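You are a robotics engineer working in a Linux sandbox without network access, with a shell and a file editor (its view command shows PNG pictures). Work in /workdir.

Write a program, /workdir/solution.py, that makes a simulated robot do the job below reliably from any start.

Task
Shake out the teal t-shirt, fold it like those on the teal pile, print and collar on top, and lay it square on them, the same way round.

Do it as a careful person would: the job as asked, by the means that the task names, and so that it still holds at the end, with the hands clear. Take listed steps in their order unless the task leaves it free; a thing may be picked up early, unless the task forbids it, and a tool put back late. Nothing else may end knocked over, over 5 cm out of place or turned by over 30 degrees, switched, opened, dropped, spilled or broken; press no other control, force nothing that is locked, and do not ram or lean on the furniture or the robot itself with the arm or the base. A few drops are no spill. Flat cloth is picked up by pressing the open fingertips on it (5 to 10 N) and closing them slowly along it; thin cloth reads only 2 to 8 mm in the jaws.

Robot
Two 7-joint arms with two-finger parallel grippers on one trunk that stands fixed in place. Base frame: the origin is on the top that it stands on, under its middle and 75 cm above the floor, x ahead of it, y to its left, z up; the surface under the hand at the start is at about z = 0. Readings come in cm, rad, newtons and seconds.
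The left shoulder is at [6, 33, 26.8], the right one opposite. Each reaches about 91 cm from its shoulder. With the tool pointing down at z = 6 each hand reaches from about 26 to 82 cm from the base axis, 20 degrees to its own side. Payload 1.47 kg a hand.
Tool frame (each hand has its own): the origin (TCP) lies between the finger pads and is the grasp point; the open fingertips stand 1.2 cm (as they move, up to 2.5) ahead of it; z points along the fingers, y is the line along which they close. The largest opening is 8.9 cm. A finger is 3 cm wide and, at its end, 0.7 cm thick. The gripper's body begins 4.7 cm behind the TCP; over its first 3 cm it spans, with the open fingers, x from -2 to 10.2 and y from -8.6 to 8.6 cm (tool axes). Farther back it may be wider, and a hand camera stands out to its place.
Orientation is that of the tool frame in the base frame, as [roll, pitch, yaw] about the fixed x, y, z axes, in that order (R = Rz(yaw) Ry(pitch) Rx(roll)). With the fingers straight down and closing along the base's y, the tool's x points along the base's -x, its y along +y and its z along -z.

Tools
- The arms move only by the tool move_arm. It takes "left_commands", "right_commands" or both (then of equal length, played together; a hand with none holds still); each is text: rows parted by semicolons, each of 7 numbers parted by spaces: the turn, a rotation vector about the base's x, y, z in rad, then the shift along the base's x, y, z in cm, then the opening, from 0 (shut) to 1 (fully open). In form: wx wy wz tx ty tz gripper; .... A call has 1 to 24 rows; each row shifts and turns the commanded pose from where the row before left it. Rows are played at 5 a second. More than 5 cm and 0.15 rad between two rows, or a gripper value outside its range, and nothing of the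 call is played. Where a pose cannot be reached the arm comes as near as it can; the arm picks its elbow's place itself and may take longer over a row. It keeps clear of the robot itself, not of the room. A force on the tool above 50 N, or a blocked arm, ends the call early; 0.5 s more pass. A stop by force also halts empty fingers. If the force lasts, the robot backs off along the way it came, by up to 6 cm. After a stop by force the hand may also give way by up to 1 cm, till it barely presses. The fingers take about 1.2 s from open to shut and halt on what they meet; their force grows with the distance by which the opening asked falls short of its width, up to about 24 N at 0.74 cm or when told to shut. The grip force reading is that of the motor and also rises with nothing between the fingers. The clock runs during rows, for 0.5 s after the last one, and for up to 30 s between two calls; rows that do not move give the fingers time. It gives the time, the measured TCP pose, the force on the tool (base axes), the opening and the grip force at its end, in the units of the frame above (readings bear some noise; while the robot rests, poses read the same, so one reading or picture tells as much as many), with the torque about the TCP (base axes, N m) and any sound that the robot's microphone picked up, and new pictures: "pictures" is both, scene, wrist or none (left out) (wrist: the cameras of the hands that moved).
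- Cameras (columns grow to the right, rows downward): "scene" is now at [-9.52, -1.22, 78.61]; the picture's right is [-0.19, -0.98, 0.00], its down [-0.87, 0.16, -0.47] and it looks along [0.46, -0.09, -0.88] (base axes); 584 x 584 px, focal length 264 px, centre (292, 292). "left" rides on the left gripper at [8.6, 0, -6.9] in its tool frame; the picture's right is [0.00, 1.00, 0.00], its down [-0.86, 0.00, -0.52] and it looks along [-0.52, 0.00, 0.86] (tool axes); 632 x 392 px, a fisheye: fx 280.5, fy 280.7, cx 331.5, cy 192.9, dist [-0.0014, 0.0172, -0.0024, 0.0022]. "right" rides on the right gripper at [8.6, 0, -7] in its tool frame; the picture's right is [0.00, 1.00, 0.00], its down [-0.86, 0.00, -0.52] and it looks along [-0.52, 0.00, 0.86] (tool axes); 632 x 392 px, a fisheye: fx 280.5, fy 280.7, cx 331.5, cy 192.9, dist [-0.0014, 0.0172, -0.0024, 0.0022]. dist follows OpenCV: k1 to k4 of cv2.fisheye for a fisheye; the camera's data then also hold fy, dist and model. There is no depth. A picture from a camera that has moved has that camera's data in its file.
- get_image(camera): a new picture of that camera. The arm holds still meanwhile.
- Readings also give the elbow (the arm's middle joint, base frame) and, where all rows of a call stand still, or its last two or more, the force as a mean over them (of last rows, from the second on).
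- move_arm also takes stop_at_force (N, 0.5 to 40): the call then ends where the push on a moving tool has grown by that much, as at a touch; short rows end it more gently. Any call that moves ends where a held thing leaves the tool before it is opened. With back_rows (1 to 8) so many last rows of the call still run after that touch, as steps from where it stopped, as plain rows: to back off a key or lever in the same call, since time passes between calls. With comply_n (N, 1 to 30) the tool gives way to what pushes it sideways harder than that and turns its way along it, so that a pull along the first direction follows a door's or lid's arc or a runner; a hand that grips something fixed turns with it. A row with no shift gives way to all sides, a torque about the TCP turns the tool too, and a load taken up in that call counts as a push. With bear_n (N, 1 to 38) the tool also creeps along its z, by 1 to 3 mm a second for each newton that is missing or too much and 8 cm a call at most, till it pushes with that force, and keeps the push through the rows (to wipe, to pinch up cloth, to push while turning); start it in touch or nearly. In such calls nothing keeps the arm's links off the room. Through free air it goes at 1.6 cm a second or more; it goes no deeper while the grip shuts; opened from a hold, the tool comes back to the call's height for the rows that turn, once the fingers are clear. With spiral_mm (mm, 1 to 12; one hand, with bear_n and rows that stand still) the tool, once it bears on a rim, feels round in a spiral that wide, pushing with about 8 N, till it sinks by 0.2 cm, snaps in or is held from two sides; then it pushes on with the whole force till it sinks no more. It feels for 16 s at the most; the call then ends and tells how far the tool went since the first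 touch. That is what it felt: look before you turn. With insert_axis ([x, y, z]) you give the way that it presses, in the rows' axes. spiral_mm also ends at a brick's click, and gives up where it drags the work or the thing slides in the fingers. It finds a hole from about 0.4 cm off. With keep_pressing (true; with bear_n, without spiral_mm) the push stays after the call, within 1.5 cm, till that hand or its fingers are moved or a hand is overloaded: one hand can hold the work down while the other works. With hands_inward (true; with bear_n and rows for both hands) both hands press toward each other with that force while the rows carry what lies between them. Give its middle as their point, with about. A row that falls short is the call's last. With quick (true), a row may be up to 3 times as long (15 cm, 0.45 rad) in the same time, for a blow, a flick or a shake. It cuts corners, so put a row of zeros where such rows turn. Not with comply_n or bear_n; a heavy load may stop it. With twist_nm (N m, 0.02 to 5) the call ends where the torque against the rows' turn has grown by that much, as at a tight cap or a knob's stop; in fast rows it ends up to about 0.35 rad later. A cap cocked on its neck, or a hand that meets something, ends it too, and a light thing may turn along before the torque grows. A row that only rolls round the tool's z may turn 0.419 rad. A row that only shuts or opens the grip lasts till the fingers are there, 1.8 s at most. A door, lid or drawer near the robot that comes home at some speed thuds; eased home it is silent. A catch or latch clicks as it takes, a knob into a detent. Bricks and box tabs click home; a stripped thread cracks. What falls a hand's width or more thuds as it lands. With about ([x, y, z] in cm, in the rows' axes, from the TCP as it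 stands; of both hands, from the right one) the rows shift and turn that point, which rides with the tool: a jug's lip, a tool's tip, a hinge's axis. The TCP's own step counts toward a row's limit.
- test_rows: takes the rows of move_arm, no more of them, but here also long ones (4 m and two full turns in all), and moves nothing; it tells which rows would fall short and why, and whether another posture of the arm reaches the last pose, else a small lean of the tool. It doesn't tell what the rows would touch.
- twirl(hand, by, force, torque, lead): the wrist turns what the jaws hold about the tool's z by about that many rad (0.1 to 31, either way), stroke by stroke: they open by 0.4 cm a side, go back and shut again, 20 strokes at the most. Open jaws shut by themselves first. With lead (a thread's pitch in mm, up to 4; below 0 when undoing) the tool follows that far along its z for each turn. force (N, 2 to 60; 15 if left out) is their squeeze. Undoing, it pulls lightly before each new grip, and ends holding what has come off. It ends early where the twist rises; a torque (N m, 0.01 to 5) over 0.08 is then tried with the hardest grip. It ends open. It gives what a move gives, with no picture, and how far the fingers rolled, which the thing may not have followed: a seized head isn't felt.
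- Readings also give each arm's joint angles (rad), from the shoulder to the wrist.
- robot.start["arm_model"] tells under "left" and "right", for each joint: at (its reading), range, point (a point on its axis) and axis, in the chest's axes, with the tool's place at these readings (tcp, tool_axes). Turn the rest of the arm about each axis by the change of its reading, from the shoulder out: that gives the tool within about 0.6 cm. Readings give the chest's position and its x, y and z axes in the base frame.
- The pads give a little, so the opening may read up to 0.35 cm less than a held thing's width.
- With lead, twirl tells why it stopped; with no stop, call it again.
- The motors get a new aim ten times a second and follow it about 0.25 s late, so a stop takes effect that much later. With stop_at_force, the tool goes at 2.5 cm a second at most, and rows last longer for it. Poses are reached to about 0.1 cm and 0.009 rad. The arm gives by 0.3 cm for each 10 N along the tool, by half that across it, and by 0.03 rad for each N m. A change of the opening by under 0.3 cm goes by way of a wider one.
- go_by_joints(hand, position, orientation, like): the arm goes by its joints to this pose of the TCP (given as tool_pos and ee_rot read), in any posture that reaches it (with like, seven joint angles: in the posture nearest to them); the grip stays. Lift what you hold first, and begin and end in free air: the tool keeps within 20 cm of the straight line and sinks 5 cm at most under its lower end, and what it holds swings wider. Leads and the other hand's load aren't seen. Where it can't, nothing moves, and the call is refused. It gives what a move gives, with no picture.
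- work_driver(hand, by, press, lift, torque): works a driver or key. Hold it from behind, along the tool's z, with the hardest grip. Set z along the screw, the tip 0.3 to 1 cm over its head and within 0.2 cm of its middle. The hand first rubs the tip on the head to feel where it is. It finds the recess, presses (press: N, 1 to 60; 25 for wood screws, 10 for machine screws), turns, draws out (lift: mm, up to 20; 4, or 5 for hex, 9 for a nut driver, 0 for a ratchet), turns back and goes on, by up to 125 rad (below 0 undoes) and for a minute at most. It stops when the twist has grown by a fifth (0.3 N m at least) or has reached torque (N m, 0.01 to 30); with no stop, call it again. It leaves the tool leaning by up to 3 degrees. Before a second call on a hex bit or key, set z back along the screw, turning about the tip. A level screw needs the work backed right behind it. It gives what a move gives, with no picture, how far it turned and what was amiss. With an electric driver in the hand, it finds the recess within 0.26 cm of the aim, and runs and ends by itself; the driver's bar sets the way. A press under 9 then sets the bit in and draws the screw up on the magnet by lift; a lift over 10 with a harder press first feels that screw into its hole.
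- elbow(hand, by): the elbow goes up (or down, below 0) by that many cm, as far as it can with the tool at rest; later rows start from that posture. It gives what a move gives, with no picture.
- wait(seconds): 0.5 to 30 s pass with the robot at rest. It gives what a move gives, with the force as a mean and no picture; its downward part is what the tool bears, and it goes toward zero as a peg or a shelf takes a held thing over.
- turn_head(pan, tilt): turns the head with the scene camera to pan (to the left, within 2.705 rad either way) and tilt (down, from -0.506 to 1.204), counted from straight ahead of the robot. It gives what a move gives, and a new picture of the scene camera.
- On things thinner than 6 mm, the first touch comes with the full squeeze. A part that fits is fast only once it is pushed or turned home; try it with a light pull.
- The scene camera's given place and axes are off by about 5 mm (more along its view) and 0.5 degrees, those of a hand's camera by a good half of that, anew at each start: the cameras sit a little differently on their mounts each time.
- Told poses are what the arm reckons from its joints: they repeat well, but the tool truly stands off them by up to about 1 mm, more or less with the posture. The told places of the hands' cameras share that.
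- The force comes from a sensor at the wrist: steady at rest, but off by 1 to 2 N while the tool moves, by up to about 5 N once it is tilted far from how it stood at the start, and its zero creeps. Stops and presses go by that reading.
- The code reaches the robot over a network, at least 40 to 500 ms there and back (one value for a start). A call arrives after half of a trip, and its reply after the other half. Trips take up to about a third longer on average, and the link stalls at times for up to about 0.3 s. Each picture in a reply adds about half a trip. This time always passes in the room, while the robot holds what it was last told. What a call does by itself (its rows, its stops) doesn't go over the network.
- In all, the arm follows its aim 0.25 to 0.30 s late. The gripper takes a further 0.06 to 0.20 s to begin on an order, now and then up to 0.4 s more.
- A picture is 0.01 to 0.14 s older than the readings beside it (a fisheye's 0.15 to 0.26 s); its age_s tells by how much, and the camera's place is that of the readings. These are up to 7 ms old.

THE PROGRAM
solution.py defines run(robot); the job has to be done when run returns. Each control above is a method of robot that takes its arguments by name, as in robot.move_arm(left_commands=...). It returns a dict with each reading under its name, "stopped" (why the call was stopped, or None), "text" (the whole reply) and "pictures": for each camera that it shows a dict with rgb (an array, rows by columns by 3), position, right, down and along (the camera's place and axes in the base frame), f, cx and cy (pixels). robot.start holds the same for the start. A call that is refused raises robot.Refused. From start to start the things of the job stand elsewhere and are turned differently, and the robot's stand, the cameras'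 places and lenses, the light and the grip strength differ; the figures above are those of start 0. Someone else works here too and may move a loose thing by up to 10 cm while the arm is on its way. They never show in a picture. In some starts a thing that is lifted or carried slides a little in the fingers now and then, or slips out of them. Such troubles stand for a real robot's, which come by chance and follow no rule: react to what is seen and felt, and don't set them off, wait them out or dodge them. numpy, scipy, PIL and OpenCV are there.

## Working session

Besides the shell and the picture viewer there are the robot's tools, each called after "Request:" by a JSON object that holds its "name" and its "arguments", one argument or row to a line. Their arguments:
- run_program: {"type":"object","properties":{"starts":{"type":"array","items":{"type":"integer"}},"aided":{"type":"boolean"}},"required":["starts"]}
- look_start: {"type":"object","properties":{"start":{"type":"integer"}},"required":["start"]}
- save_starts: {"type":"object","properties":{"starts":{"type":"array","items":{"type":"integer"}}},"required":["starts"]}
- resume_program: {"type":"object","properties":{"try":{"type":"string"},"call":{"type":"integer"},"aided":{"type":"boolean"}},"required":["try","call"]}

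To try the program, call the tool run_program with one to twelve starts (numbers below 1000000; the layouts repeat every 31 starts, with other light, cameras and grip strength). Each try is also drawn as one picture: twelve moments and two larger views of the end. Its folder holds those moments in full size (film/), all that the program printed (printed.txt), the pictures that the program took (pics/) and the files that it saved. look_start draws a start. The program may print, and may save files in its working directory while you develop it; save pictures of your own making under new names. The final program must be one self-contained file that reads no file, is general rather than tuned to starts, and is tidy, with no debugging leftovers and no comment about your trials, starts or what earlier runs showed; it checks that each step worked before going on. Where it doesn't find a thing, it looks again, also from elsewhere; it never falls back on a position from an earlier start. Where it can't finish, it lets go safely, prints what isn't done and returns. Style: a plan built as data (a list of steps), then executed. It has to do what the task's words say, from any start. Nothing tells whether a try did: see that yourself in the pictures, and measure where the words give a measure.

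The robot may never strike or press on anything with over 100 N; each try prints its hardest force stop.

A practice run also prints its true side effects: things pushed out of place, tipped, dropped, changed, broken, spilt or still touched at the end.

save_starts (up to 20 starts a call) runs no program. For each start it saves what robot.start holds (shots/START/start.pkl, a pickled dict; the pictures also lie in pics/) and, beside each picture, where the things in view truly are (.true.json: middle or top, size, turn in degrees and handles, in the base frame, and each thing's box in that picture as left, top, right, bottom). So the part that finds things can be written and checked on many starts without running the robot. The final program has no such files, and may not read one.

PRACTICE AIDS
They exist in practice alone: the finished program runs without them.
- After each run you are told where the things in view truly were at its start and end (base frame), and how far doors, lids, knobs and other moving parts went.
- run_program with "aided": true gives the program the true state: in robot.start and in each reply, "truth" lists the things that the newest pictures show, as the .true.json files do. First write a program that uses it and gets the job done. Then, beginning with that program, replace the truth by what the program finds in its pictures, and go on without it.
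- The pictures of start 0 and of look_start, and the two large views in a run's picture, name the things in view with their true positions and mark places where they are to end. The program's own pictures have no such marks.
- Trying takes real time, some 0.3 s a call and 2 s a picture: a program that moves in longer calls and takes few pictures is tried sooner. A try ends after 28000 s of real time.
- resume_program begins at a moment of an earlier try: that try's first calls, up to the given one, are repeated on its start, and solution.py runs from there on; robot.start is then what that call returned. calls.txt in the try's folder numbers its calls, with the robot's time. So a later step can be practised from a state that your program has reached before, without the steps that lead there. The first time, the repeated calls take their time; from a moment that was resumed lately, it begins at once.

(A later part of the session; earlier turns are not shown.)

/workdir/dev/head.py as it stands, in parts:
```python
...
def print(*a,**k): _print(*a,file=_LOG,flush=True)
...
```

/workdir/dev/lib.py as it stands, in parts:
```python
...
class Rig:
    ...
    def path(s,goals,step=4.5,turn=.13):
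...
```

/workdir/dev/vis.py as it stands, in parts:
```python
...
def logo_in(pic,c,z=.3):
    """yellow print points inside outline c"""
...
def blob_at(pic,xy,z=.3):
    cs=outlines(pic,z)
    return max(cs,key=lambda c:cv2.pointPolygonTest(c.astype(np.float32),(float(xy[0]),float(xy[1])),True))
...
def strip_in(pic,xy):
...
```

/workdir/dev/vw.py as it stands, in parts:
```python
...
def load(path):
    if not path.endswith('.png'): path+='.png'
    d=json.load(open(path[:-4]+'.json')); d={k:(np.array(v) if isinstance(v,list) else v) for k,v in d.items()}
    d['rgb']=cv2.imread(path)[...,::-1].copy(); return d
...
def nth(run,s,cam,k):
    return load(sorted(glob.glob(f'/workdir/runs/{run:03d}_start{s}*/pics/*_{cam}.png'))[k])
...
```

```bash
cd /workdir; cat runs/012_start0/log.txt | cut -c1-400; echo; cat runs/012_start9/log.txt | cut -c1-300
```

```text
yp 41.633333333333326
[3.8/5] posture: l[45.  41.6 38. ] w8.88 F[ 0.2 -0.1 -0.2] e[ 4 33 56] q4 1.86 q7 -0.2 r[ 36.6 -14.   30.6] w8.88 F[ 0.1 -0.1 -0.1] e[  3 -41  55] q4 2.21 q7 -2.4 
[8.0/11] posture: l[45.  41.6 38. ] w8.88 F[ 0.   0.  -0.3] e[ 4 33 56] q4 1.86 q7 -0.2 r[ 49.  -10.3  36. ] w8.88 F[0.4 0.1 0.5] e[ 11 -30  56] q4 1.63 q7 0.4 
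(22, 0, 0) every row is in reach
(20, 0, 0) every row is in reach
(19, 5, 5) every row is in reach
(18, 10, 10) every row is in reach
(18, 5, 15) every row is in reach
(16.5, 10, 10) every row is in reach
(16.5, 15, 15) every row is in reach
(15, 10, 10) every row is in reach
(15, 15, 15) every row is in reach
(15, 20, 15) every row is in reach
(15, 10, 20) every row is in reach
(15, 20, 20) every row is in reach
(13, 20, 20) every row is in reach
(13, 25, 25) every row is in reach
(11, 25, 25) every row is in reach
variant 15 18 18
[15.8/27] above: l[ 32.3 -10.3  24.4] w0.00 F[ 0.7 -0.2  0.2] e[10 29 56] q4 2.02 q7 1.4 r[ 48.8 -10.4  24.4] w0.00 F[0.2 0.1 0. ] e[ 18 -27  54] q4 1.61 q7 0.3 
    off [-18.   0.] [0.0, 0.1] [-0.2  0.1  1.4  2.  -0.4  1.   1.4] [ 0.6  0.3 -0.2  1.6  0.2  1.5  0.3]
[17.7/31] lift: l[28.2 -9.3 43.1] w0.00 F[ 0.3  0.  -0.4] e[-6 32 54] q4 2.03 q7 0.8 r[ 44.7 -10.3  43.4] w0.00 F[ 0.4  0.4 -0.3] e[ 17 -27  54] q4 1.10 q7 0.4 
    off [-18.   0.] [0.1, 0.1] [ 0.2 -0.5  0.7  2.   0.4  1.   0.8] [ 0.5  0.3 -0.1  1.1  0.2  2.1  0.4]
[20.3/36] carry1: l[30.2 19.4 44.9] w0.00 F[-0.2 -0.2 -0.8] e[-5 42 53] q4 2.09 q7 -0.5 r[40.9  6.8 45.5] w0.00 F[ 0.3  0.4 -0.2] e[ 17 -23  53] q4 0.99 q7 1.5 
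    off [-12.73  12.73] [0.1, 0.1] [ 0.5 -0.6 -0.4  2.1  0.5  1.7 -0.5] [ 0.8  0.3 -0.1  1.   0.4  1.9  1.5]
[23.6/42] carry2: l[25.1 49.9 43.9] w0.00 F[-0.2  0.1 -0.7] e[ 4 46 54] q4 1.54 q7 -1.7 r[23.6 32.6 44.1] w0.00 F[0. 0. 0.] e[ 10 -20  53] q4 1.27 q7 2.7 
    off [ 0.   34.12] [0.1, 0.1] [ 1.  -0.5 -1.2  1.5 -0.2  2.5 -1.7] [ 1.3  0.3 -0.   1.3  0.2  1.   2.7]
[25.4/45] carry3: l[21.  49.8 41.9] w0.00 F[ 0.2  0.2 -0.5] e[-1 47 52] q4 1.73 q7 -1.6 r[19.5 32.7 42.1] w0.00 F[ 0.2 -0.1 -0.1] e[  9 -21  54] q4 1.41 q7 2.7 
    off [ 0.   34.12] [0.1, 0.0] [ 0.8 -0.6 -1.   1.7 -0.3  2.5 -1.6] [ 1.3  0.3 -0.   1.4  0.2  0.9  2.7]
[28.2/50] lay1: l[36.7 49.9 25.1] w0.00 F[-0.1  0.1 -0.6] e[ 8 50 51] q4 1.83 q7 -1.6 r[35.4 32.9 25.2] w0.00 F[0.2 0.  0. ] e[ 15 -15  49] q4 1.38 q7 2.4 
    off [ 0.   29.12] [0.1, 0.1] [ 1.4 -0.6 -1.6  1.8 -0.3  1.9 -1.6] [ 1.1  0.6 -0.   1.4  0.3  0.8  2.4]
[31.1/55] lay2: l[52.7 50.  10.4] w0.00 F[-0.1 -0.1 -0.7] e[13 56 44] q4 1.85 q7 -1.6 r[52.4 32.5  9.8] w0.00 F[ 0.3 -0.1 -0.1] e[ 25 -13  37] q4 1.06 q7 1.9 
    off [ 0.   41.12] [0.1, 0.1] [ 1.7 -0.9 -1.9  1.9 -0.6  1.2 -1.6] [0.8 1.  0.2 1.1 0.6 0.6 1.9]
[37.1/66] up: l[45.  41.7 37.9] w0.00 F[ 0.1  0.  -0.3] e[ 3 41 55] q4 1.86 q7 0.0 r[ 49.1 -10.4  36. ] w0.00 F[0.  0.3 0.3] e[ 12 -30  56] q4 1.62 q7 0.4 
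variant 18 10 10
[40.6/73] above: l[ 31.  -10.4  24.4] w0.00 F[ 0.1  0.  -0.1] e[ 9 27 56] q4 1.97 q7 1.2 r[ 49.9 -10.4  24.4] w0.00 F[0.2 0.3 0.1] e[ 16 -28  55] q4 1.73 q7 0.3 
    off [-10.   0.] [0.1, 0.1] [ 1.   0.   0.1  2.  -0.2  1.1  1.2] [ 0.6  0.2 -0.2  1.7  0.1  1.4  0.3]
[43.3/77] lift: l[27.2 -9.4 43.2] w0.00 F[ 0.   0.  -0.3] e[ 4 38 56] q4 1.98 q7 1.1 r[ 45.9 -10.3  43.4] w0.00 F[0.2 0.1 0.1] e[ 15 -28  55] q4 1.22 q7 0.4 
    off [-10.   0.] [0.2, 0.1] [ 1.1 -0.4  0.   2.   0.   1.   1.1] [ 0.6  0.2 -0.1  1.2  0.1  1.9  0.4]
[45.9/82] carry1: l[29.3 20.4 45. ] w0.00 F[ 0.1  0.3 -0.5] e[ 3 53 48] q4 2.03 q7 -0.0 r[41.7  5.9 45.5] w0.00 F[0.2 0.  0.3] e[ 16 -23  53] q4 0.96 q7 1.5 
    off [-7.07  7.07] [0.1, 0.0] [ 1.3 -0.9 -0.7  2.   0.1  1.7 -0. ] [ 0.8  0.3 -0.1  1.   0.2  1.9  1.5]
[49.5/89] carry2: l[25.1 51.  43.9] w0.00 F[ 0.1  0.2 -0.5] e[10 59 42] q4 1.46 q7 -0.7 r[23.5 31.3 44.2] w0.00 F[0.1 0.  0. ] e[ 10 -20  53] q4 1.24 q7 2.7 
    off [ 0.   30.52] [0.1, 0.1] [ 1.6 -1.2 -0.9  1.5 -0.3  2.8 -0.7] [ 1.3  0.3 -0.1  1.2  0.2  1.1  2.7]
[51.4/93] carry3: l[21.1 51.1 42. ] w0.00 F[ 0.   0.3 -0.5] e[ 6 60 40] q4 1.64 q7 -0.7 r[19.6 31.4 42.3] w0.00 F[0.5 0.3 0. ] e[  9 -21  54] q4 1.36 q7 2.8 
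    off [ 0.   30.52] [0.1, 0.2] [ 1.4 -1.2 -0.8  1.6 -0.3  2.7 -0.7] [ 1.4  0.3 -0.   1.4  0.2  1.   2.8]
[54.2/97] lay1: l[36.7 51.1 25.1] w0.00 F[-0.1  0.3 -0.5] e[14 61 30] q4 1.72 q7 -0.9 r[35.5 31.5 25.2] w0.00 F[ 0.1  0.1 -0.1] e[ 15 -15  49] q4 1.37 q7 2.4 
    off [ 0.   25.52] [0.1, 0.1] [ 1.7 -1.6 -1.   1.7 -0.9  2.5 -0.9] [ 1.1  0.5 -0.1  1.4  0.3  0.9  2.4]
[56.4/101] lay2: l[52.7 51.  10.5] w0.00 F[ 0.  -0.1 -0.3] e[14 61 24] q4 1.82 q7 -1.2 r[52.5 31.1  9.9] w0.00 F[ 0.   1.  -0.5] e[ 25 -13  38] q4 1.10 q7 1.9 
    off [ 0.   37.52] [0.1, 0.1] [ 1.7 -1.7 -1.3  1.8 -1.4  1.9 -1.2] [0.8 1.  0.1 1.1 0.6 0.6 1.9]
[62.3/111] up: l[45.  41.6 38. ] w0.00 F[-0.2  0.1 -0.4] e[11 57 44] q4 1.78 q7 0.6 r[ 48.9 -10.4  36.1] w0.00 F[0.  0.3 0.1] e[ 11 -30  56] q4 1.63 q7 0.4 

yp 31.15877612211465
[3.8/5] posture: l[45.  31.1 38. ] w8.88 F[-0.1 -0.2  0.1] e[ 3 33 56] q4 1.89 q7 0.1 r[ 41.5 -33.6  25.4] w8.88 F[ 0.  -0.3 -0.4] e[  2 -19  52] q4 2.34 q7 2.7 
[7.5/11] posture: l[45.  31.1 38. ] w8.88 F[0.  0.2 0. ] e[ 3 33 56] q4 1.89 q7 0.0 r[ 49.  -20.8  36. ] w8.88 F[ 0.1 -0.3 -0.1] e[  8 -32  57] q4 1.77 q7 0.2 
(22, 0, 0) every row is in reach
(20, 0, 0) left hand would fall short: row 2, 3 (row 2: the arm would meet the other arm; short by 2.8 cm and 0.0 rad; another posture of the arm reaches the last pose)
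(19, 5, 5) every row is in reach
(18, 10, 10) every row is in reach
(18, 5, 15) every row is in reach
(16.5, 10, 10) every row is in reach
(16.5, 15, 15) every row is in reach
(15, 10, 10) every row is in reach
(15, 15, 15) every row is in reach
(15, 20, 15) every row is in reach
(15, 10, 20) every row is in reach
(15, 20, 20) every row is in reach
(13, 20, 20) every row is in reach
(13, 25, 25) every row is in reach
(11, 25, 25) every row is in reach
variant 15 18 18
[14.4/27] above: l[ 32.3 -20.8  24.5] w0.00 F[ 0.  -0.1  0.3] e[17 21 52] q4 1.58 q7 1.5 r[ 48.8 -20.9  24.5] w0.00 F[ 0.  -0.1  0.3] e[ 15 -31  55] q4 1.77 q7 0.1 
    off [-18.   0.] [0.1, 0.1] [ 0.6  0.4  0.7  1.6 -0.6  1.2  1.5] [0.2 0.2 0.  1.8 0.1 1.5 0.1]
[16.2/31] lift: l[ 28.3 -10.9  43. ] w0.00 F[-0.2  0.  -0.2] e[-2 34 55] q4 2.01 q7 0.9 r[ 44.7 -12.   43.4] w0.00 F[ 0.2  0.1 -0.1] e[ 17 -29  54] q4 1.14 q7 0.4 
    off [-18.   0.] [0.1, 0.0] [ 0.4 -0.4  0.6  2.   0.2  0.9  0.9] [0.3 0.2 0.1 1.1 0.1 2.1 0.4]
[19.2/36] carry1: l[30.1  8.8 44.8] w0.00 F[-0.1 -0.2  0.4] e[-2 42 54] q4 2.10 q7 -0.3 r[40.9 -3.7 45.3] w0.00 F[0.1 0.2 0. ] e[ 12 -30  56] q4 1.34 q7 1.3 
    off [-12.73  12.73] [0.2, 0.1] [ 0.7 -0.6 -0.3  2.1  0.6  1.5 -0.3] [0.4 0.1 0.1 1.3 0.3 1.8 1.3]
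[21.6/41] carry2: l[25.  39.4 43.9] w0.00 F[-0.1 -0.1  0. ] e[ 2 47 53] q4 1.75 q7 -1.3 r[23.4 22.9 44.4] w0.00 F[ 0.  -0.1  0. ] e[ 11 -23  54] q4 1.28 q7 2.8 
    off [ 0. 18.] [0.1, 0.1] [ 1.  -0.6 -0.9  1.7 -0.   2.4 -1.3] [ 0.8  0.2  0.5  1.3 -0.   1.4  2.8]
[22.5/43] carry3: l[21.  39.3 41.9] w0.00 F[ 0.2  0.1 -0.1] e[-3 48 51] q4 1.92 q7 -1.2 r[19.6 22.8 42.3] w0.00 F[-0.2 -0.2 -1. ] e[ 10 -25  55] q4 1.45 q7 2.8 
    off [ 0. 18.] [0.1, 0.2] [ 0.8 -0.7 -0.8  1.9 -0.   2.4 -1.2] [0.9 0.1 0.5 1.4 0.  1.3 2.8]
[25.2/48] lay1: l[36.7 39.4 25. ] w0.00 F[-0.4 -0.3 -0.2] e[ 7 47 53] q4 2.02 q7 -1.5 r[35.4 23.  25.5] w0.00 F[ 0.   0.2 -0.3] e[ 16 -22  53] q4 1.62 q7 2.5 
    off [ 0. 18.] [0.0, 0.2] [ 1.3 -0.5 -1.4  2.  -0.2  1.8 -1.5] [0.7 0.4 0.4 1.6 0.  0.9 2.5]
[27.5/52] lay2: l[52.7 39.4 10.3] w0.00 F[-0.4 -0.3 -0.2] e[15 52 48] q4 2.04 q7 -1.5 r[52.6 22.9 10.3] w0.00 F[-0.2 -0.4  0. ] e[ 26 -16  41] q4 1.19 q7 2.3 
    off [ 0. 18.] [0.0, 0.1] [ 1.8 -0.7 -1.9  2.  -0.4  1.  -1.5] [0.6 0.9 0.3 1.2 0.  0.9 2.3]
[33.3/63] up: l[45.  31.2 38. ] w0.00 F[ 0.1 -0.1  0.3] e[ 4 40 56] q4 1.89 q7 0.3 r[ 49.  -20.8  36.1] w0.00 F[ 0.2 -0.1  0.2] e[  8 -32  56] q4 1.77 q7 0.2 
variant 18 10 10
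[37.4/70] above: l[ 31.1 -20.8  24.5] w0.00 F[0.1 0.2 0. ] e[11 19 52] q4 1.55 q7 1.2 r[ 49.9 -20.8  24.4] w0.00 F[-0.1 -0.2  0. ] e[ 13 -31  56] q4 1.87 q7 0.1 
    off [-10.   0.] [0.1, 0.1] [ 1.2  0.4 -0.1  1.6 -0.1  1.2  1.2] [ 0.3  0.1 -0.   1.9  0.   1.4  0.1]
[39.9/75] lift: l[ 27.1 -10.9  43.2] w0.00 F[0.1 0.1 0.2] e[ 5 37 56] q4 1.94 q7 1.1 r[ 46.1 -12.1  43.5] w0.00 F[-0.4  0.  -0.2] e[ 14 -29  55] q4 1.25 q7 0.4 
    off [-10.   0.] [0.1, 0.2] [ 1.2 -0.3 -0.1  1.9  0.   1.   1.1] [0.4 0.1 0.1 1.2 0.1 1.9 0.4]
[43.1/81] carry1: l[29.4  9.8 45. ] w0.00 F[ 0.1  0.  -0.3] e[ 6 50 52] q4 2.03 q7 0.0 r[41.6 -4.5 45.5] w0.00 F[0. 0. 0.] e[ 12 -29  56] q4 1.33 q7 1.3 
    off [-7.07  7.07] [0.1, 0.1] [ 1.4 -0.7 -0.7  2.   0.2  1.5  0. ] [0.5 0.  0.1 1.3 0.2 1.8 1.3]
[45.4/85] carry2: l[25.1 40.6 44. ] w0.00 F[-0.4 -0.2 -0.3] e[ 9 58 44] q4 1.70 q7 -0.6 r[23.5 21.7 44.5] w0.00 F[-0.1  0.2  0. ] e[ 12 -20  53] q4 1.06 q7 2.8 
    off [ 0. 10.] [0.1, 0.1] [ 1.5 -1.1 -0.9  1.7 -0.2  2.5 -0.6] [ 1.   0.3  0.4  1.1 -0.1  1.6  2.8]
[47.4/89] carry3: l[21.  40.5 41.9] w0.00 F[ 0.2 -0.2  0. ] e[ 6 59 42] q4 1.89 q7 -0.6 r[19.5 21.8 42.5] w0.00 F[ 0.   0.3 -0.2] e[ 10 -22  54] q4 1.26 q7 2.8 
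    off [ 0. 10.] [0.1, 0.1] [ 1.4 -1.2 -0.8  1.9 -0.1  2.5 -0.6] [ 1.   0.2  0.4  1.3 -0.   1.5  2.8]
[49.5/93] lay1: l[36.8 40.6 25.1] w0.00 F[0. 0. 0.] e[13 61 35] q4 1.93 q7 -0.8 r[35.5 21.7 25.4] w0.00 F[ 0.   0.3 -0.4] e[ 16 -20  52] q4 1.49 q7 2.6 
    off [ 0. 10.] [0.1, 0.1] [ 1.7 -1.4 -1.2  1.9 -0.7  2.2 -0.8] [ 0.8  0.4  0.3  1.5 -0.   1.1  2.6]
[51.5/96] lay2: l[52.7 40.5 10.4] w0.00 F[ 0.2 -0.3  0.5] e[16 61 27] q4 1.96 q7 -1.0 r[52.5 21.6 10.5] w0.00 F[-0.2 -0.1 -0.9] e[ 25 -15  41] q4 1.12 q7 2.3 
    off [ 0.   12.38] [0.1, 0.0] [ 1.8 -1.6 -1.4  2.  -1.3  1.8 -1. ] [ 0.7  0.9  0.2  1.1 -0.   1.   2.3]
[56.4/106] up: l[45.  31.2 38. ] w0.00 F[ 0.   0.1 -0.1] e[12 52 49] q4 1.84 q7 0.7 r[ 49.  -20.8  36.1] w0.00 F[-0.1  0.1 -0.4] e[  8 -33  56] q4 1.77 q7 0.2 
```

```bash
cd /workdir; grep -h "STOP" runs/*/log.txt runs/*/printed.txt | sed 's/.*STOP/STOP/' | sort | uniq -c | cut -c1-400; for s in 0 1 2 3 4 5 6 7 8 9 10 11; do echo "== $s $(head -1 runs/011_start$s/log.txt)"; grep -E "pinch:|liftC|carry|layC" runs/011_start$s/log.txt | sed -E 's/F\[[^]]*\]//g; s/q4 [0-9.]+//g' | cut -c1-150; tail -1 runs/011_start$s/log.txt | cut -c1-200; done; grep -h "neck \[" runs/011*/log.txt | grep -v truth
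```

```text
      1 STOP stopped in row 1 (right hand): the arm was blocked (forearm on something outside); the commanded pose is now the measured one
      1 STOP stopped in row 11 (right hand): the force on the tool passed its limit at 50 N (the readings are from after the stop); the commanded pose is now the measured one
      1 STOP stopped in row 13 (left hand): the force on the tool passed its limit at 61 N (the readings are from after the stop) (hand on the other arm); the commanded pose is now the measured one
      1 STOP stopped in row 16 (right hand): the arm was blocked (upper arm on something outside); the commanded pose is now the measured one
      1 STOP stopped in row 17 (right hand): the arm was blocked (forearm on something outside); the commanded pose is now the measured one
      2 STOP stopped in row 3 (left hand): the arm was blocked (upper arm on something outside); the commanded pose is now the measured one
      1 STOP stopped in row 5 (right hand): the force on the tool changed by as much as was asked; the commanded pose now lies on the row's line, as far along as the tool got
== 0 start 0 0.45 10 4 3
[17.9/210] pinch: l[31.6 14.3  2.7] w0.32  e[ 9 30 56]  q7 -0.9 r[ 44.  -26.7   2.7] w0.41  e[ 15 -33  55]  q7 1.7 
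[41.7/671] pinch: l[56.8 19.6  2.7] w0.36  e[24 30 50]  q7 -1.3 r[ 50.9 -38.9   2.7] w0.36  e[ 20 -35  53]  q7 1.5 
[72.2/1496] pinch: l[30.4 -9.3  2.9] w0.32  e[20 23 51]  q7 1.4 r[52.2 -8.8  3. ] w0.64  e[ 24 -28  50]  q7 0.6 
[76.7/1593] liftC: l[26.8 -8.9 43.4] w0.28  e[-4 31 55]  q7 0.7 r[49.  -8.9 43.3] w0.64  e[ 15 -29  55]  q7 0.5 
[83.8/1715] carry: l[18.4 52.4 41. ] w0.28  e[-4 43 53]  q7 -1.8 r[18.9 30.2 41.1] w0.48  e[ 12 -21  53]  q7 2.9 
[89.1/1790] layC: l[52.2 53.2  8.9] w0.28  e[31 31 43]  q7 -2.2 r[52.6 30.9  8.9] w0.48  e[ 27 -14  36]  q7 2.2 
   truth own_corners [[22.2, 29.0, 4.6], [22.4, 55.7, 0.8], [21.4, 54.9, 4.9], [28.1, 41.4, 4.5]] neck [17.6, 37.6, 3.6] lies_open 0.34 top_z 7.9
== 1 start 1 0.7 7 1 3
[13.8/128] pinch: l[35.8 13.7  2.7] w0.20  e[12 29 56]  q7 -1.1 r[ 42.3 -28.5   2.8] w0.41  e[ 14 -32  55]  q7 1.8 
[40.3/735] pinch: l[56.4 18.4  2.8] w0.43  e[24 29 50]  q7 -1.2 r[ 51.2 -39.5   2.7] w0.41  e[ 20 -34  53]  q7 1.4 
[64.4/1211] pinch: l[ 29.9 -10.9   3. ] w0.64  e[20 22 51]  q7 1.4 r[ 52.  -10.7   3. ] w0.64  e[ 23 -28  51]  q7 0.5 
[67.9/1325] liftC: l[ 26.4 -10.3  42.5] w0.61  e[-3 32 55]  q7 0.7 r[ 48.8 -10.9  42.4] w0.64  e[ 13 -30  56]  q7 0.4 
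[74.4/1485] carry: l[19.1 52.1 39.9] w0.61  e[-4 43 53]  q7 -1.8 r[19.6 29.4 39.9] w0.64  e[ 11 -22  54]  q7 2.8 
[79.2/1623] layC: l[52.1 53.1  8.8] w0.61  e[31 31 43]  q7 -2.2 r[52.7 30.4  8.9] w0.64  e[ 27 -14  36]  q7 2.2 
   truth own_corners [[24.5, 29.1, 4.1], [22.4, 50.4, 4.3], [27.2, 42.5, 5.7], [30.1, 40.7, 4.6]] neck [20.0, 39.8, 4.1] lies_open 0.3 top_z 8.1
== 2 start 2 0.7 10 6 3
[16.0/215] pinch: l[34.4 16.8  2.7] w0.28  e[10 30 56]  q7 -1.0 r[ 47.9 -24.    2.7] w0.40  e[ 18 -31  54]  q7 1.7 
[42.8/734] pinch: l[56.7 20.6  2.8] w0.40  e[24 30 50]  q7 -1.3 r[ 50.7 -37.6   2.7] w0.48  e[ 20 -33  53]  q7 1.4 
[69.6/1281] pinch: l[30.  -7.6  2.9] w0.76  e[19 24 52]  q7 1.3 r[52.4 -7.3  3. ] w0.76  e[ 23 -26  50]  q7 0.5 
[73.7/1405] liftC: l[26.3 -7.2 42.5] w0.72  e[-5 32 54]  q7 0.6 r[49.2 -7.6 42.2] w0.72  e[ 15 -28  55]  q7 0.5 
[79.0/1523] carry: l[19.1 52.8 39.8] w0.68  e[-4 43 53]  q7 -1.8 r[19.6 29.9 39.9] w0.72  e[ 11 -21  54]  q7 2.8 
[83.8/1654] layC: l[52.2 53.3  8.8] w0.68  e[31 31 43]  q7 -2.2 r[52.7 30.6  8.7] w0.72  e[ 27 -14  36]  q7 2.1 
   truth own_corners [[24.3, 33.1, 4.2], [23.7, 47.7, 5.0], [26.8, 43.0, 4.7], [31.4, 42.0, 5.4]] neck [18.8, 40.1, 4.1] lies_open 0.31 top_z 7.8
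== 3 start 3 0.7 14 1 3
[17.9/266] pinch: l[38.9  8.5  2.7] w0.32  e[15 26 55]  q7 -1.1 r[ 41.8 -34.4   2.7] w0.48  e[ 13 -34  56]  q7 1.7 
[39.8/724] pinch: l[56.6 15.8  2.7] w0.36  e[24 27 50]  q7 -1.2 r[ 51.  -42.6   2.7] w0.36  e[ 20 -35  53]  q7 1.3 
[64.8/1208] pinch: l[ 29.4 -14.4   2.9] w0.80  e[20 19 50]  q7 1.4 r[ 52.2 -13.8   2.9] w0.68  e[ 22 -28  52]  q7 0.4 
[69.2/1350] liftC: l[ 25.7 -11.7  42.1] w0.76  e[-1 32 56]  q7 0.8 r[ 48.6 -12.3  42.1] w0.64  e[ 12 -30  56]  q7 0.4 
[75.0/1491] carry: l[19.  47.5 39.9] w0.72  e[-4 45 52]  q7 -1.5 r[20.3 24.5 39.9] w0.64  e[  9 -26  56]  q7 2.7 
[79.9/1627] layC: l[52.3 49.3  8.8] w0.72  e[30 29 44]  q7 -2.1 r[53.5 26.2  8.9] w0.64  e[ 27 -14  38]  q7 2.2 
   truth own_corners [[24.0, 23.9, 4.1], [22.4, 42.8, 4.8], [30.4, 36.6, 4.4], [29.2, 36.4, 5.7]] neck [21.3, 34.8, 4.1] lies_open 0.29 top_z 7.8
== 4 start 4 0.45 14 1 3
[16.3/209] pinch: l[37.   4.8  2.7] w0.29  e[15 26 54]  q7 -0.9 r[ 47.3 -37.7   2.7] w0.45  e[ 17 -35  54]  q7 1.4 
[36.8/641] pinch: l[57.5 10.3  2.7] w0.35  e[26 27 48]  q7 -1.1 r[ 52.  -48.5   2.7] w0.35  e[ 22 -36  52]  q7 1.2 
[62.9/1260] pinch: l[ 30.1 -18.1   2.8] w0.32  e[21 17 47]  q7 1.4 r[ 52.8 -17.5   2.9] w0.45  e[ 22 -29  52]  q7 0.3 
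[66.2/1369] liftC: l[ 26.5 -11.9  43.1] w0.29  e[-1 32 56]  q7 0.8 r[ 49.4 -12.2  43.1] w0.45  e[ 13 -30  55]  q7 0.4 
[71.4/1475] carry: l[19.  42.9 41. ] w0.29  e[-5 42 53]  q7 -1.5 r[19.4 19.7 41.1] w0.38  e[  5 -30  56]  q7 2.6 
[76.2/1596] layC: l[52.8 43.7  8.9] w0.29  e[29 29 46]  q7 -2.0 r[53.3 20.6  8.9] w0.38  e[ 26 -15  39]  q7 2.3 
   truth own_corners [[25.4, 16.7, 5.9], [26.5, 45.4, 0.2], [22.3, 45.8, 3.8], [26.7, 25.2, 4.4]] neck [20.3, 27.8, 4.1] lies_open 0.33 top_z 8.6
== 5 start 5 0.9 10 1 3
[13.2/117] pinch: l[31.9 14.3  2.8] w0.21  e[ 9 30 56]  q7 -0.9 r[ 48.4 -24.9   2.7] w0.36  e[ 19 -33  54]  q7 1.7 
[36.2/601] pinch: l[57.  17.8  2.8] w0.32  e[24 29 50]  q7 -1.2 r[ 52.3 -39.6   2.7] w0.36  e[ 20 -35  53]  q7 1.4 
[61.3/1111] pinch: l[29.4 -9.7  3. ] w0.76  e[20 23 51]  q7 1.4 r[52.2 -9.8  3. ] w0.76  e[ 23 -28  50]  q7 0.6 
[65.3/1252] liftC: l[25.7 -9.5 41.4] w0.72  e[-4 32 55]  q7 0.7 r[48.8 -9.8 41.4] w0.72  e[ 13 -30  55]  q7 0.4 
[72.1/1457] carry: l[19.9 52.6 39. ] w0.72  e[-3 42 54]  q7 -1.8 r[20.4 29.3 39.1] w0.68  e[ 12 -22  54]  q7 2.8 
[76.9/1598] layC: l[52.5 53.2  8.8] w0.72  e[31 31 43]  q7 -2.2 r[52.9 30.   8.9] w0.72  e[ 28 -15  36]  q7 2.2 
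   truth own_corners [[26.5, 31.6, 4.2], [27.1, 46.8, 4.9], [25.6, 43.5, 4.2], [31.0, 39.8, 4.5]] neck [20.0, 39.7, 4.1] lies_open 0.3 top_z 7.8
== 6 start 6 0.45 7 6 3
[16.4/200] pinch: l[32.3 16.   2.7] w0.24  e[ 9 31 56]  q7 -1.0 r[ 46.  -25.1   2.7] w0.38  e[ 17 -33  54]  q7 1.7 
[43.1/767] pinch: l[56.5 18.4  2.8] w0.45  e[24 30 50]  q7 -1.2 r[ 50.9 -40.    2.7] w0.35  e[ 20 -35  53]  q7 1.4 
[73.2/1416] pinch: l[ 30.7 -10.5   3. ] w0.77  e[21 22 50]  q7 1.4 r[ 51.9 -10.2   2.9] w0.77  e[ 23 -28  51]  q7 0.5 
[77.2/1515] liftC: l[ 27.2 -10.2  43.5] w0.59  e[-2 31 55]  q7 0.7 r[ 48.9 -10.2  43.4] w0.73  e[ 14 -30  55]  q7 0.4 
[83.3/1720] carry: l[19.2 52.  41. ] w0.38  e[-4 42 54]  q7 -1.8 r[19.9 30.2 41.1] w0.45  e[ 12 -21  53]  q7 2.8 
[88.3/1816] layC: l[53.2 52.7  8.8] w0.38  e[31 32 43]  q7 -2.1 r[53.6 30.9  8.8] w0.45  e[ 27 -14  34]  q7 2.2 
   truth own_corners [[25.5, 26.8, 4.2], [23.7, 54.5, 4.8], [24.9, 47.7, 4.9], [26.9, 38.1, 4.6]] neck [19.3, 40.9, 4.1] lies_open 0.32 top_z 8.5
== 7 start 7 0.6 10 1 2
[16.4/238] pinch: l[38.   7.3  2.7] w0.28  e[15 27 54]  q7 -1.0 r[ 44.8 -35.6   2.7] w0.55  e[ 15 -34  55]  q7 1.6 
[40.7/809] pinch: l[57.4 15.9  2.7] w0.32  e[25 29 49]  q7 -1.1 r[ 53.2 -43.1   2.6] w0.44  e[ 22 -35  52]  q7 1.3 
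[67.3/1405] pinch: l[ 29.3 -13.2   2.9] w0.64  e[21 21 50]  q7 1.4 r[ 53.6 -12.9   2.8] w0.69  e[ 23 -28  51]  q7 0.4 
[70.8/1500] liftC: l[ 25.8 -11.6  42.9] w0.48  e[-2 31 55]  q7 0.7 r[ 50.3 -12.3  42.7] w0.69  e[ 14 -30  55]  q7 0.4 
[76.2/1616] carry: l[18.7 48.5 40.3] w0.44  e[-5 42 53]  q7 -1.7 r[19.6 23.8 40.4] w0.64  e[  9 -27  56]  q7 2.7 
[81.6/1731] layC: l[52.1 49.6  8.9] w0.44  e[30 30 44]  q7 -2.1 r[52.9 25.   8.8] w0.64  e[ 26 -15  39]  q7 2.3 
   truth own_corners [[24.6, 26.5, 4.5], [22.2, 47.3, 5.9], [26.2, 41.1, 4.5], [29.5, 34.9, 4.4]] neck [18.6, 35.5, 4.1] lies_open 0.32 top_z 7.4
== 8 start 8 0.6 10 1 4
[14.4/226] pinch: l[38.6  5.8  2.7] w0.24  e[15 26 54]  q7 -1.0 r[ 45.8 -37.2   2.7] w0.48  e[ 16 -35  55]  q7 1.5 
[35.9/677] pinch: l[57.4 10.5  2.7] w0.41  e[25 27 48]  q7 -1.1 r[ 53.3 -48.5   2.7] w0.36  e[ 22 -36  51]  q7 1.1 
head pan, tilt: [-0.356, 1.044]
== 9 start 9 0.6 20 3 3
[14.3/217] pinch: l[32.1  5.2  2.7] w0.23  e[12 26 55]  q7 -0.7 r[ 48.1 -34.9   2.8] w0.53  e[ 18 -36  54]  q7 1.5 
[36.8/673] pinch: l[55.5  9.6  2.7] w0.39  e[24 25 49]  q7 -1.1 r[ 51.  -49.5   2.8] w0.37  e[ 20 -38  52]  q7 1.2 
[62.0/1189] pinch: l[ 30.5 -20.2   2.9] w0.85  e[20 16 47]  q7 1.4 r[ 53.1 -19.1   3. ] w0.76  e[ 22 -31  52]  q7 0.3 
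[65.5/1320] liftC: l[ 26.7 -11.5  42. ] w0.71  e[ 0 33 56]  q7 0.8 r[ 49.1 -12.1  42. ] w0.71  e[ 13 -30  56]  q7 0.4 
head pan, tilt: [-0.386, 1.063]
== 10 start 10 0.6 5 3 3
[16.5/216] pinch: l[37.  13.7  2.7] w0.31  e[13 29 56]  q7 -1.2 r[ 40.7 -29.2   2.8] w0.39  e[ 12 -32  56]  q7 1.8 
[37.7/670] pinch: l[56.4 19.5  2.7] w0.29  e[23 28 51]  q7 -1.3 r[ 50.7 -38.4   2.7] w0.36  e[ 20 -34  53]  q7 1.4 
[67.0/1310] pinch: l[ 29.6 -10.9   3.1] w0.60  e[19 22 51]  q7 1.4 r[ 51.5 -10.1   2.8] w0.39  e[ 22 -27  51]  q7 0.4 
[71.2/1430] liftC: l[ 26.1 -10.6  43. ] w0.47  e[-2 33 55]  q7 0.8 r[ 48.5 -10.2  43. ] w0.23  e[ 13 -30  56]  q7 0.4 
[78.3/1572] carry: l[19.1 52.1 40.4] w0.44  e[-4 46 52]  q7 -1.6 r[19.8 29.7 40.3] w0.23  e[ 11 -21  54]  q7 2.8 
[82.9/1695] layC: l[52.6 53.1  8.8] w0.44  e[24 52 41]  q7 -1.4 r[53.2 30.7  8.9] w0.23  e[ 27 -14  36]  q7 2.1 
   truth own_corners [[24.1, 38.1, 4.1], [20.6, 54.0, 2.8], [23.3, 49.4, 5.7], [24.7, 33.5, 4.8]] neck [15.6, 45.8, 3.3] lies_open 0.31 top_z 9.0
== 11 start 11 0.3 10 3 3
[14.0/208] pinch: l[36.   7.3  2.7] w0.29  e[14 27 55]  q7 -0.9 r[ 45.2 -34.4   2.7] w0.55  e[ 16 -35  55]  q7 1.6 
[39.5/765] pinch: l[52.4 10.9  2.8] w0.40  e[23 28 51]  q7 -1.0 r[ 52.6 -47.3   2.7] w0.65  e[ 22 -36  52]  q7 1.2 
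[67.8/1383] pinch: l[ 31.1 -18.9   3. ] w0.84  e[21 17 47]  q7 1.4 r[ 52.4 -18.4   2.8] w0.25  e[ 22 -30  52]  q7 0.3 
[71.6/1466] liftC: l[ 27.5 -11.8  44.1] w0.25  e[ 0 31 56]  q7 0.8 r[ 49.  -11.9  44. ] w0.25  e[ 13 -30  56]  q7 0.4 
[76.8/1556] carry: l[19.  42.1 41.6] w0.25  e[-5 41 53]  q7 -1.5 r[19.8 20.3 41.7] w0.25  e[  6 -29  56]  q7 2.6 
[81.8/1668] layC: l[53.4 43.3  8.9] w0.25  e[29 29 46]  q7 -1.9 r[54.  21.6  9. ] w0.25  e[ 27 -15  39]  q7 2.3 
   truth own_corners [[25.5, 16.6, 1.0], [27.9, 45.5, 0.2], [23.0, 38.9, 5.3], [23.3, 22.4, 5.4]] neck [16.1, 29.1, 4.0] lies_open 0.35 top_z 9.1
neck [3.5] [ 17.9  -25.38] [ 32.17 -30.35]
neck [1.5, 13.9] [ 29.28 -43.18] [ 44.32 -44.23]
neck [3.7] [ 16.51 -23.45] [ 30.11 -30.57]
neck [1.6, 14.4] [ 29.67 -44.54] [ 44.68 -45.19]
neck [3.4] [ 15.54 -22.79] [ 28.47 -30.57]
neck [1.7, 13.7] [ 29.46 -43.35] [ 44.23 -44.05]
neck [3.7] [ 19.29 -31.18] [ 33.18 -37.24]
neck [1.7, 16.3] [ 31.67 -53.36] [ 46.54 -53.2 ]
neck [3.2] [ 21.77 -23.23] [ 36.23 -27.89]
neck [1.4, 13.8] [ 29.52 -42.23] [ 44.22 -43.05]
neck [4.8] [ 16.   -27.58] [ 29.55 -35.72]
neck [1.8, 13.1] [ 29.15 -47.19] [ 44.31 -48.02]
neck [3.5] [ 21.47 -35.07] [ 35.44 -40.84]
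neck [1.4] [ 30.57 -53.04] [ 45.32 -53.89]
neck [4.3] [ 21.91 -25.6 ] [ 37.   -29.53]
neck [2.0, 18.0] [ 30.76 -44.88] [ 45.78 -45.24]
neck [3.7] [ 19.64 -24.52] [ 34.32 -29.03]
neck [1.5, 14.2] [ 29.29 -44.73] [ 44.29 -45.56]
neck [3.6] [ 19.16 -30.53] [ 32.48 -37.57]
neck [1.9, 18.3] [ 31.65 -48.06] [ 46.67 -48.69]
neck [4.0] [ 20.16 -32.4 ] [ 33.58 -39.32]
neck [1.6] [ 31.63 -53.4 ] [ 46.67 -54.02]
neck [4.1] [ 21.86 -36.2 ] [ 36.8  -39.68]
neck [1.8, 13.0] [ 29.1  -53.84] [ 44.29 -54.89]
```

```bash
cd /workdir; cat > /tmp/a.py <<'E'
import sys,re,ast; sys.path.insert(0,'/workdir/dev')
from vw import *
exec(open('/workdir/dev/vis.py').read())
for s in range(12):
    L=open(f'/workdir/runs/011_start{s}/log.txt').read().split('\n')
    ups=[i for i,l in enumerate(L) if '] up:' in l]
    def tr(i):
        m=re.search(r'own_corners (\[\[.*?\]\]) neck (\[.*?\])',L[i+1]); return np.array(ast.literal_eval(m[1])),np.array(ast.literal_eval(m[2]))
    c0,n0=tr(ups[0]); c,n=tr(ups[1])
    q=[l for l in L if l.startswith('pinch B')][0]; v=[float(x) for x in re.findall(r'-?\d+\.?\d*',q)]
    pr=nth(11,s if s!=1 else '1/../011_start1','right',4) if False else load(sorted(glob.glob(f'/workdir/runs/011_start{s}/pics/*_right.png'))[5])
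    st=strip_in(pr,(42,n[1]+35)); e=np.array([np.interp(63,st['ss'],st['e'][:,k]) for k in (0,1)]); e36=np.array([np.interp(36,st['ss'],st['e'][:,k]) for k in (0,1)]);e8=np.array([np.interp(9,st['ss'],st['e'][:,k]) for k in (0,1)])
    t=(c[:,:2]-st['neck'])@st['v']
    cb=blob_at(pr,(42,n[1]+35),.6); Y=logo_in(pr,cb,.6); ty=(Y-st['neck'])@st['v']; sy=(Y-st['neck'])@st['u0']
    hemA=c0[1]; hp=np.array(v[7:9])
    print(s,'flaps B,A %.1f %.1f'%(t[0]-e[0],e[1]-t[1]),'e8',e8.round(1),'e36',e36.round(1),'e63',e.round(1),'logo t %.1f %.1f s %.1f %.1f'%(*np.percentile(ty,[.3,99.7]),*np.percentile(sy,[.3,99.7])),'| pinch from corner A %.1f'%(hp[0]-hemA[0]),'z',hemA[2],'B corner %.1f'%(c0[0][0]-c0[0][2]-hp[0]), 'sleeves',t[2:].round(1),'u',st['u0'].round(3),'L %.1f'%st['L'])
E
python3 /tmp/a.py
```

```text
0 flaps B,A 6.4 7.7 e8 [-12.8  13.6] e36 [-13.   14.7] e63 [-12.8  14. ] logo t -8.6 9.7 s 16.4 28.0 | pinch from corner A 38.0 z 0.7 B corner 8.2 sleeves [-5.1  8. ] u [-0.01  1.  ] L 67.7
1 flaps B,A 5.2 8.8 e8 [-12.9  15.2] e36 [-12.6  15.5] e63 [-12.4  14.9] logo t -7.8 10.4 s 16.8 28.5 | pinch from corner A 37.6 z 1.8 B corner 6.9 sleeves [-4.7  7.3] u [0.01 1.  ] L 68.8
2 flaps B,A 7.9 7.1 e8 [-12.8  14.5] e36 [-13.1  15.1] e63 [-13.2  14.9] logo t -8.8 9.4 s 16.1 27.8 | pinch from corner A 38.1 z 0.2 B corner 8.6 sleeves [-4.1  7.1] u [0. 1.] L 68.0
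3 flaps B,A 7.0 7.3 e8 [-13.2  14.2] e36 [-13.2  15.3] e63 [-13.4  14.8] logo t -8.9 9.3 s 16.9 28.7 | pinch from corner A 37.5 z 0.6 B corner 8.6 sleeves [-5.   7.2] u [-0.  1.] L 69.6
4 flaps B,A 7.9 8.7 e8 [-13.9  13.9] e36 [-13.6  14.9] e63 [-13.7  14.1] logo t -8.8 9.9 s 16.6 28.1 | pinch from corner A 38.4 z 0.4 B corner 8.3 sleeves [-5.  7.] u [-0.01  1.  ] L 68.8
5 flaps B,A 6.2 11.8 e8 [-13.9  13.8] e36 [-14.   14.7] e63 [-14.   14.3] logo t -1.7 9.5 s 17.0 27.6 | pinch from corner A 38.4 z 1.2 B corner 7.5 sleeves [-5.7  4.9] u [0.01 1.  ] L 68.2
6 flaps B,A 6.0 8.4 e8 [-13.3  14. ] e36 [-12.8  14.4] e63 [-12.9  13.6] logo t -8.1 9.9 s 16.6 28.1 | pinch from corner A 37.4 z 1.9 B corner 6.5 sleeves [-5.3  7.3] u [-0.  1.] L 68.6
7 flaps B,A 7.9 8.8 e8 [-14.   12.8] e36 [-14.4  13.7] e63 [-14.4  13.3] logo t -9.4 8.9 s 16.1 28.1 | pinch from corner A 38.3 z 0.6 B corner 8.7 sleeves [-5.3  3.9] u [0.01 1.  ] L 68.5
8 flaps B,A 7.1 7.2 e8 [-13.5  14. ] e36 [-13.   14.8] e63 [-12.9  13.6] logo t -8.6 10.1 s 16.6 28.1 | pinch from corner A 38.1 z 0.3 B corner 8.1 sleeves [-4.6  7.8] u [-0.01  1.  ] L 67.8
9 flaps B,A 7.4 7.5 e8 [-12.9  14.1] e36 [-13.2  15. ] e63 [-13.1  14.3] logo t -8.7 9.1 s 16.5 28.3 | pinch from corner A 37.3 z 0.2 B corner 9.5 sleeves [-4.   8.3] u [-0.01  1.  ] L 69.0
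10 flaps B,A 9.0 8.2 e8 [-12.6  14.4] e36 [-12.7  15.1] e63 [-13.1  14.8] logo t -8.4 10.1 s 16.7 29.0 | pinch from corner A 38.0 z 0.2 B corner 8.9 sleeves [-4.2  7.7] u [-0.02  1.  ] L 67.8
11 flaps B,A 7.8 9.5 e8 [-12.8  14.3] e36 [-12.5  14.6] e63 [-12.8  14.5] logo t -8.6 9.9 s 16.1 27.6 | pinch from corner A 34.2 z 1.5 B corner 9.9 sleeves [-5.1  6.5] u [-0.01  1.  ] L 67.7
```

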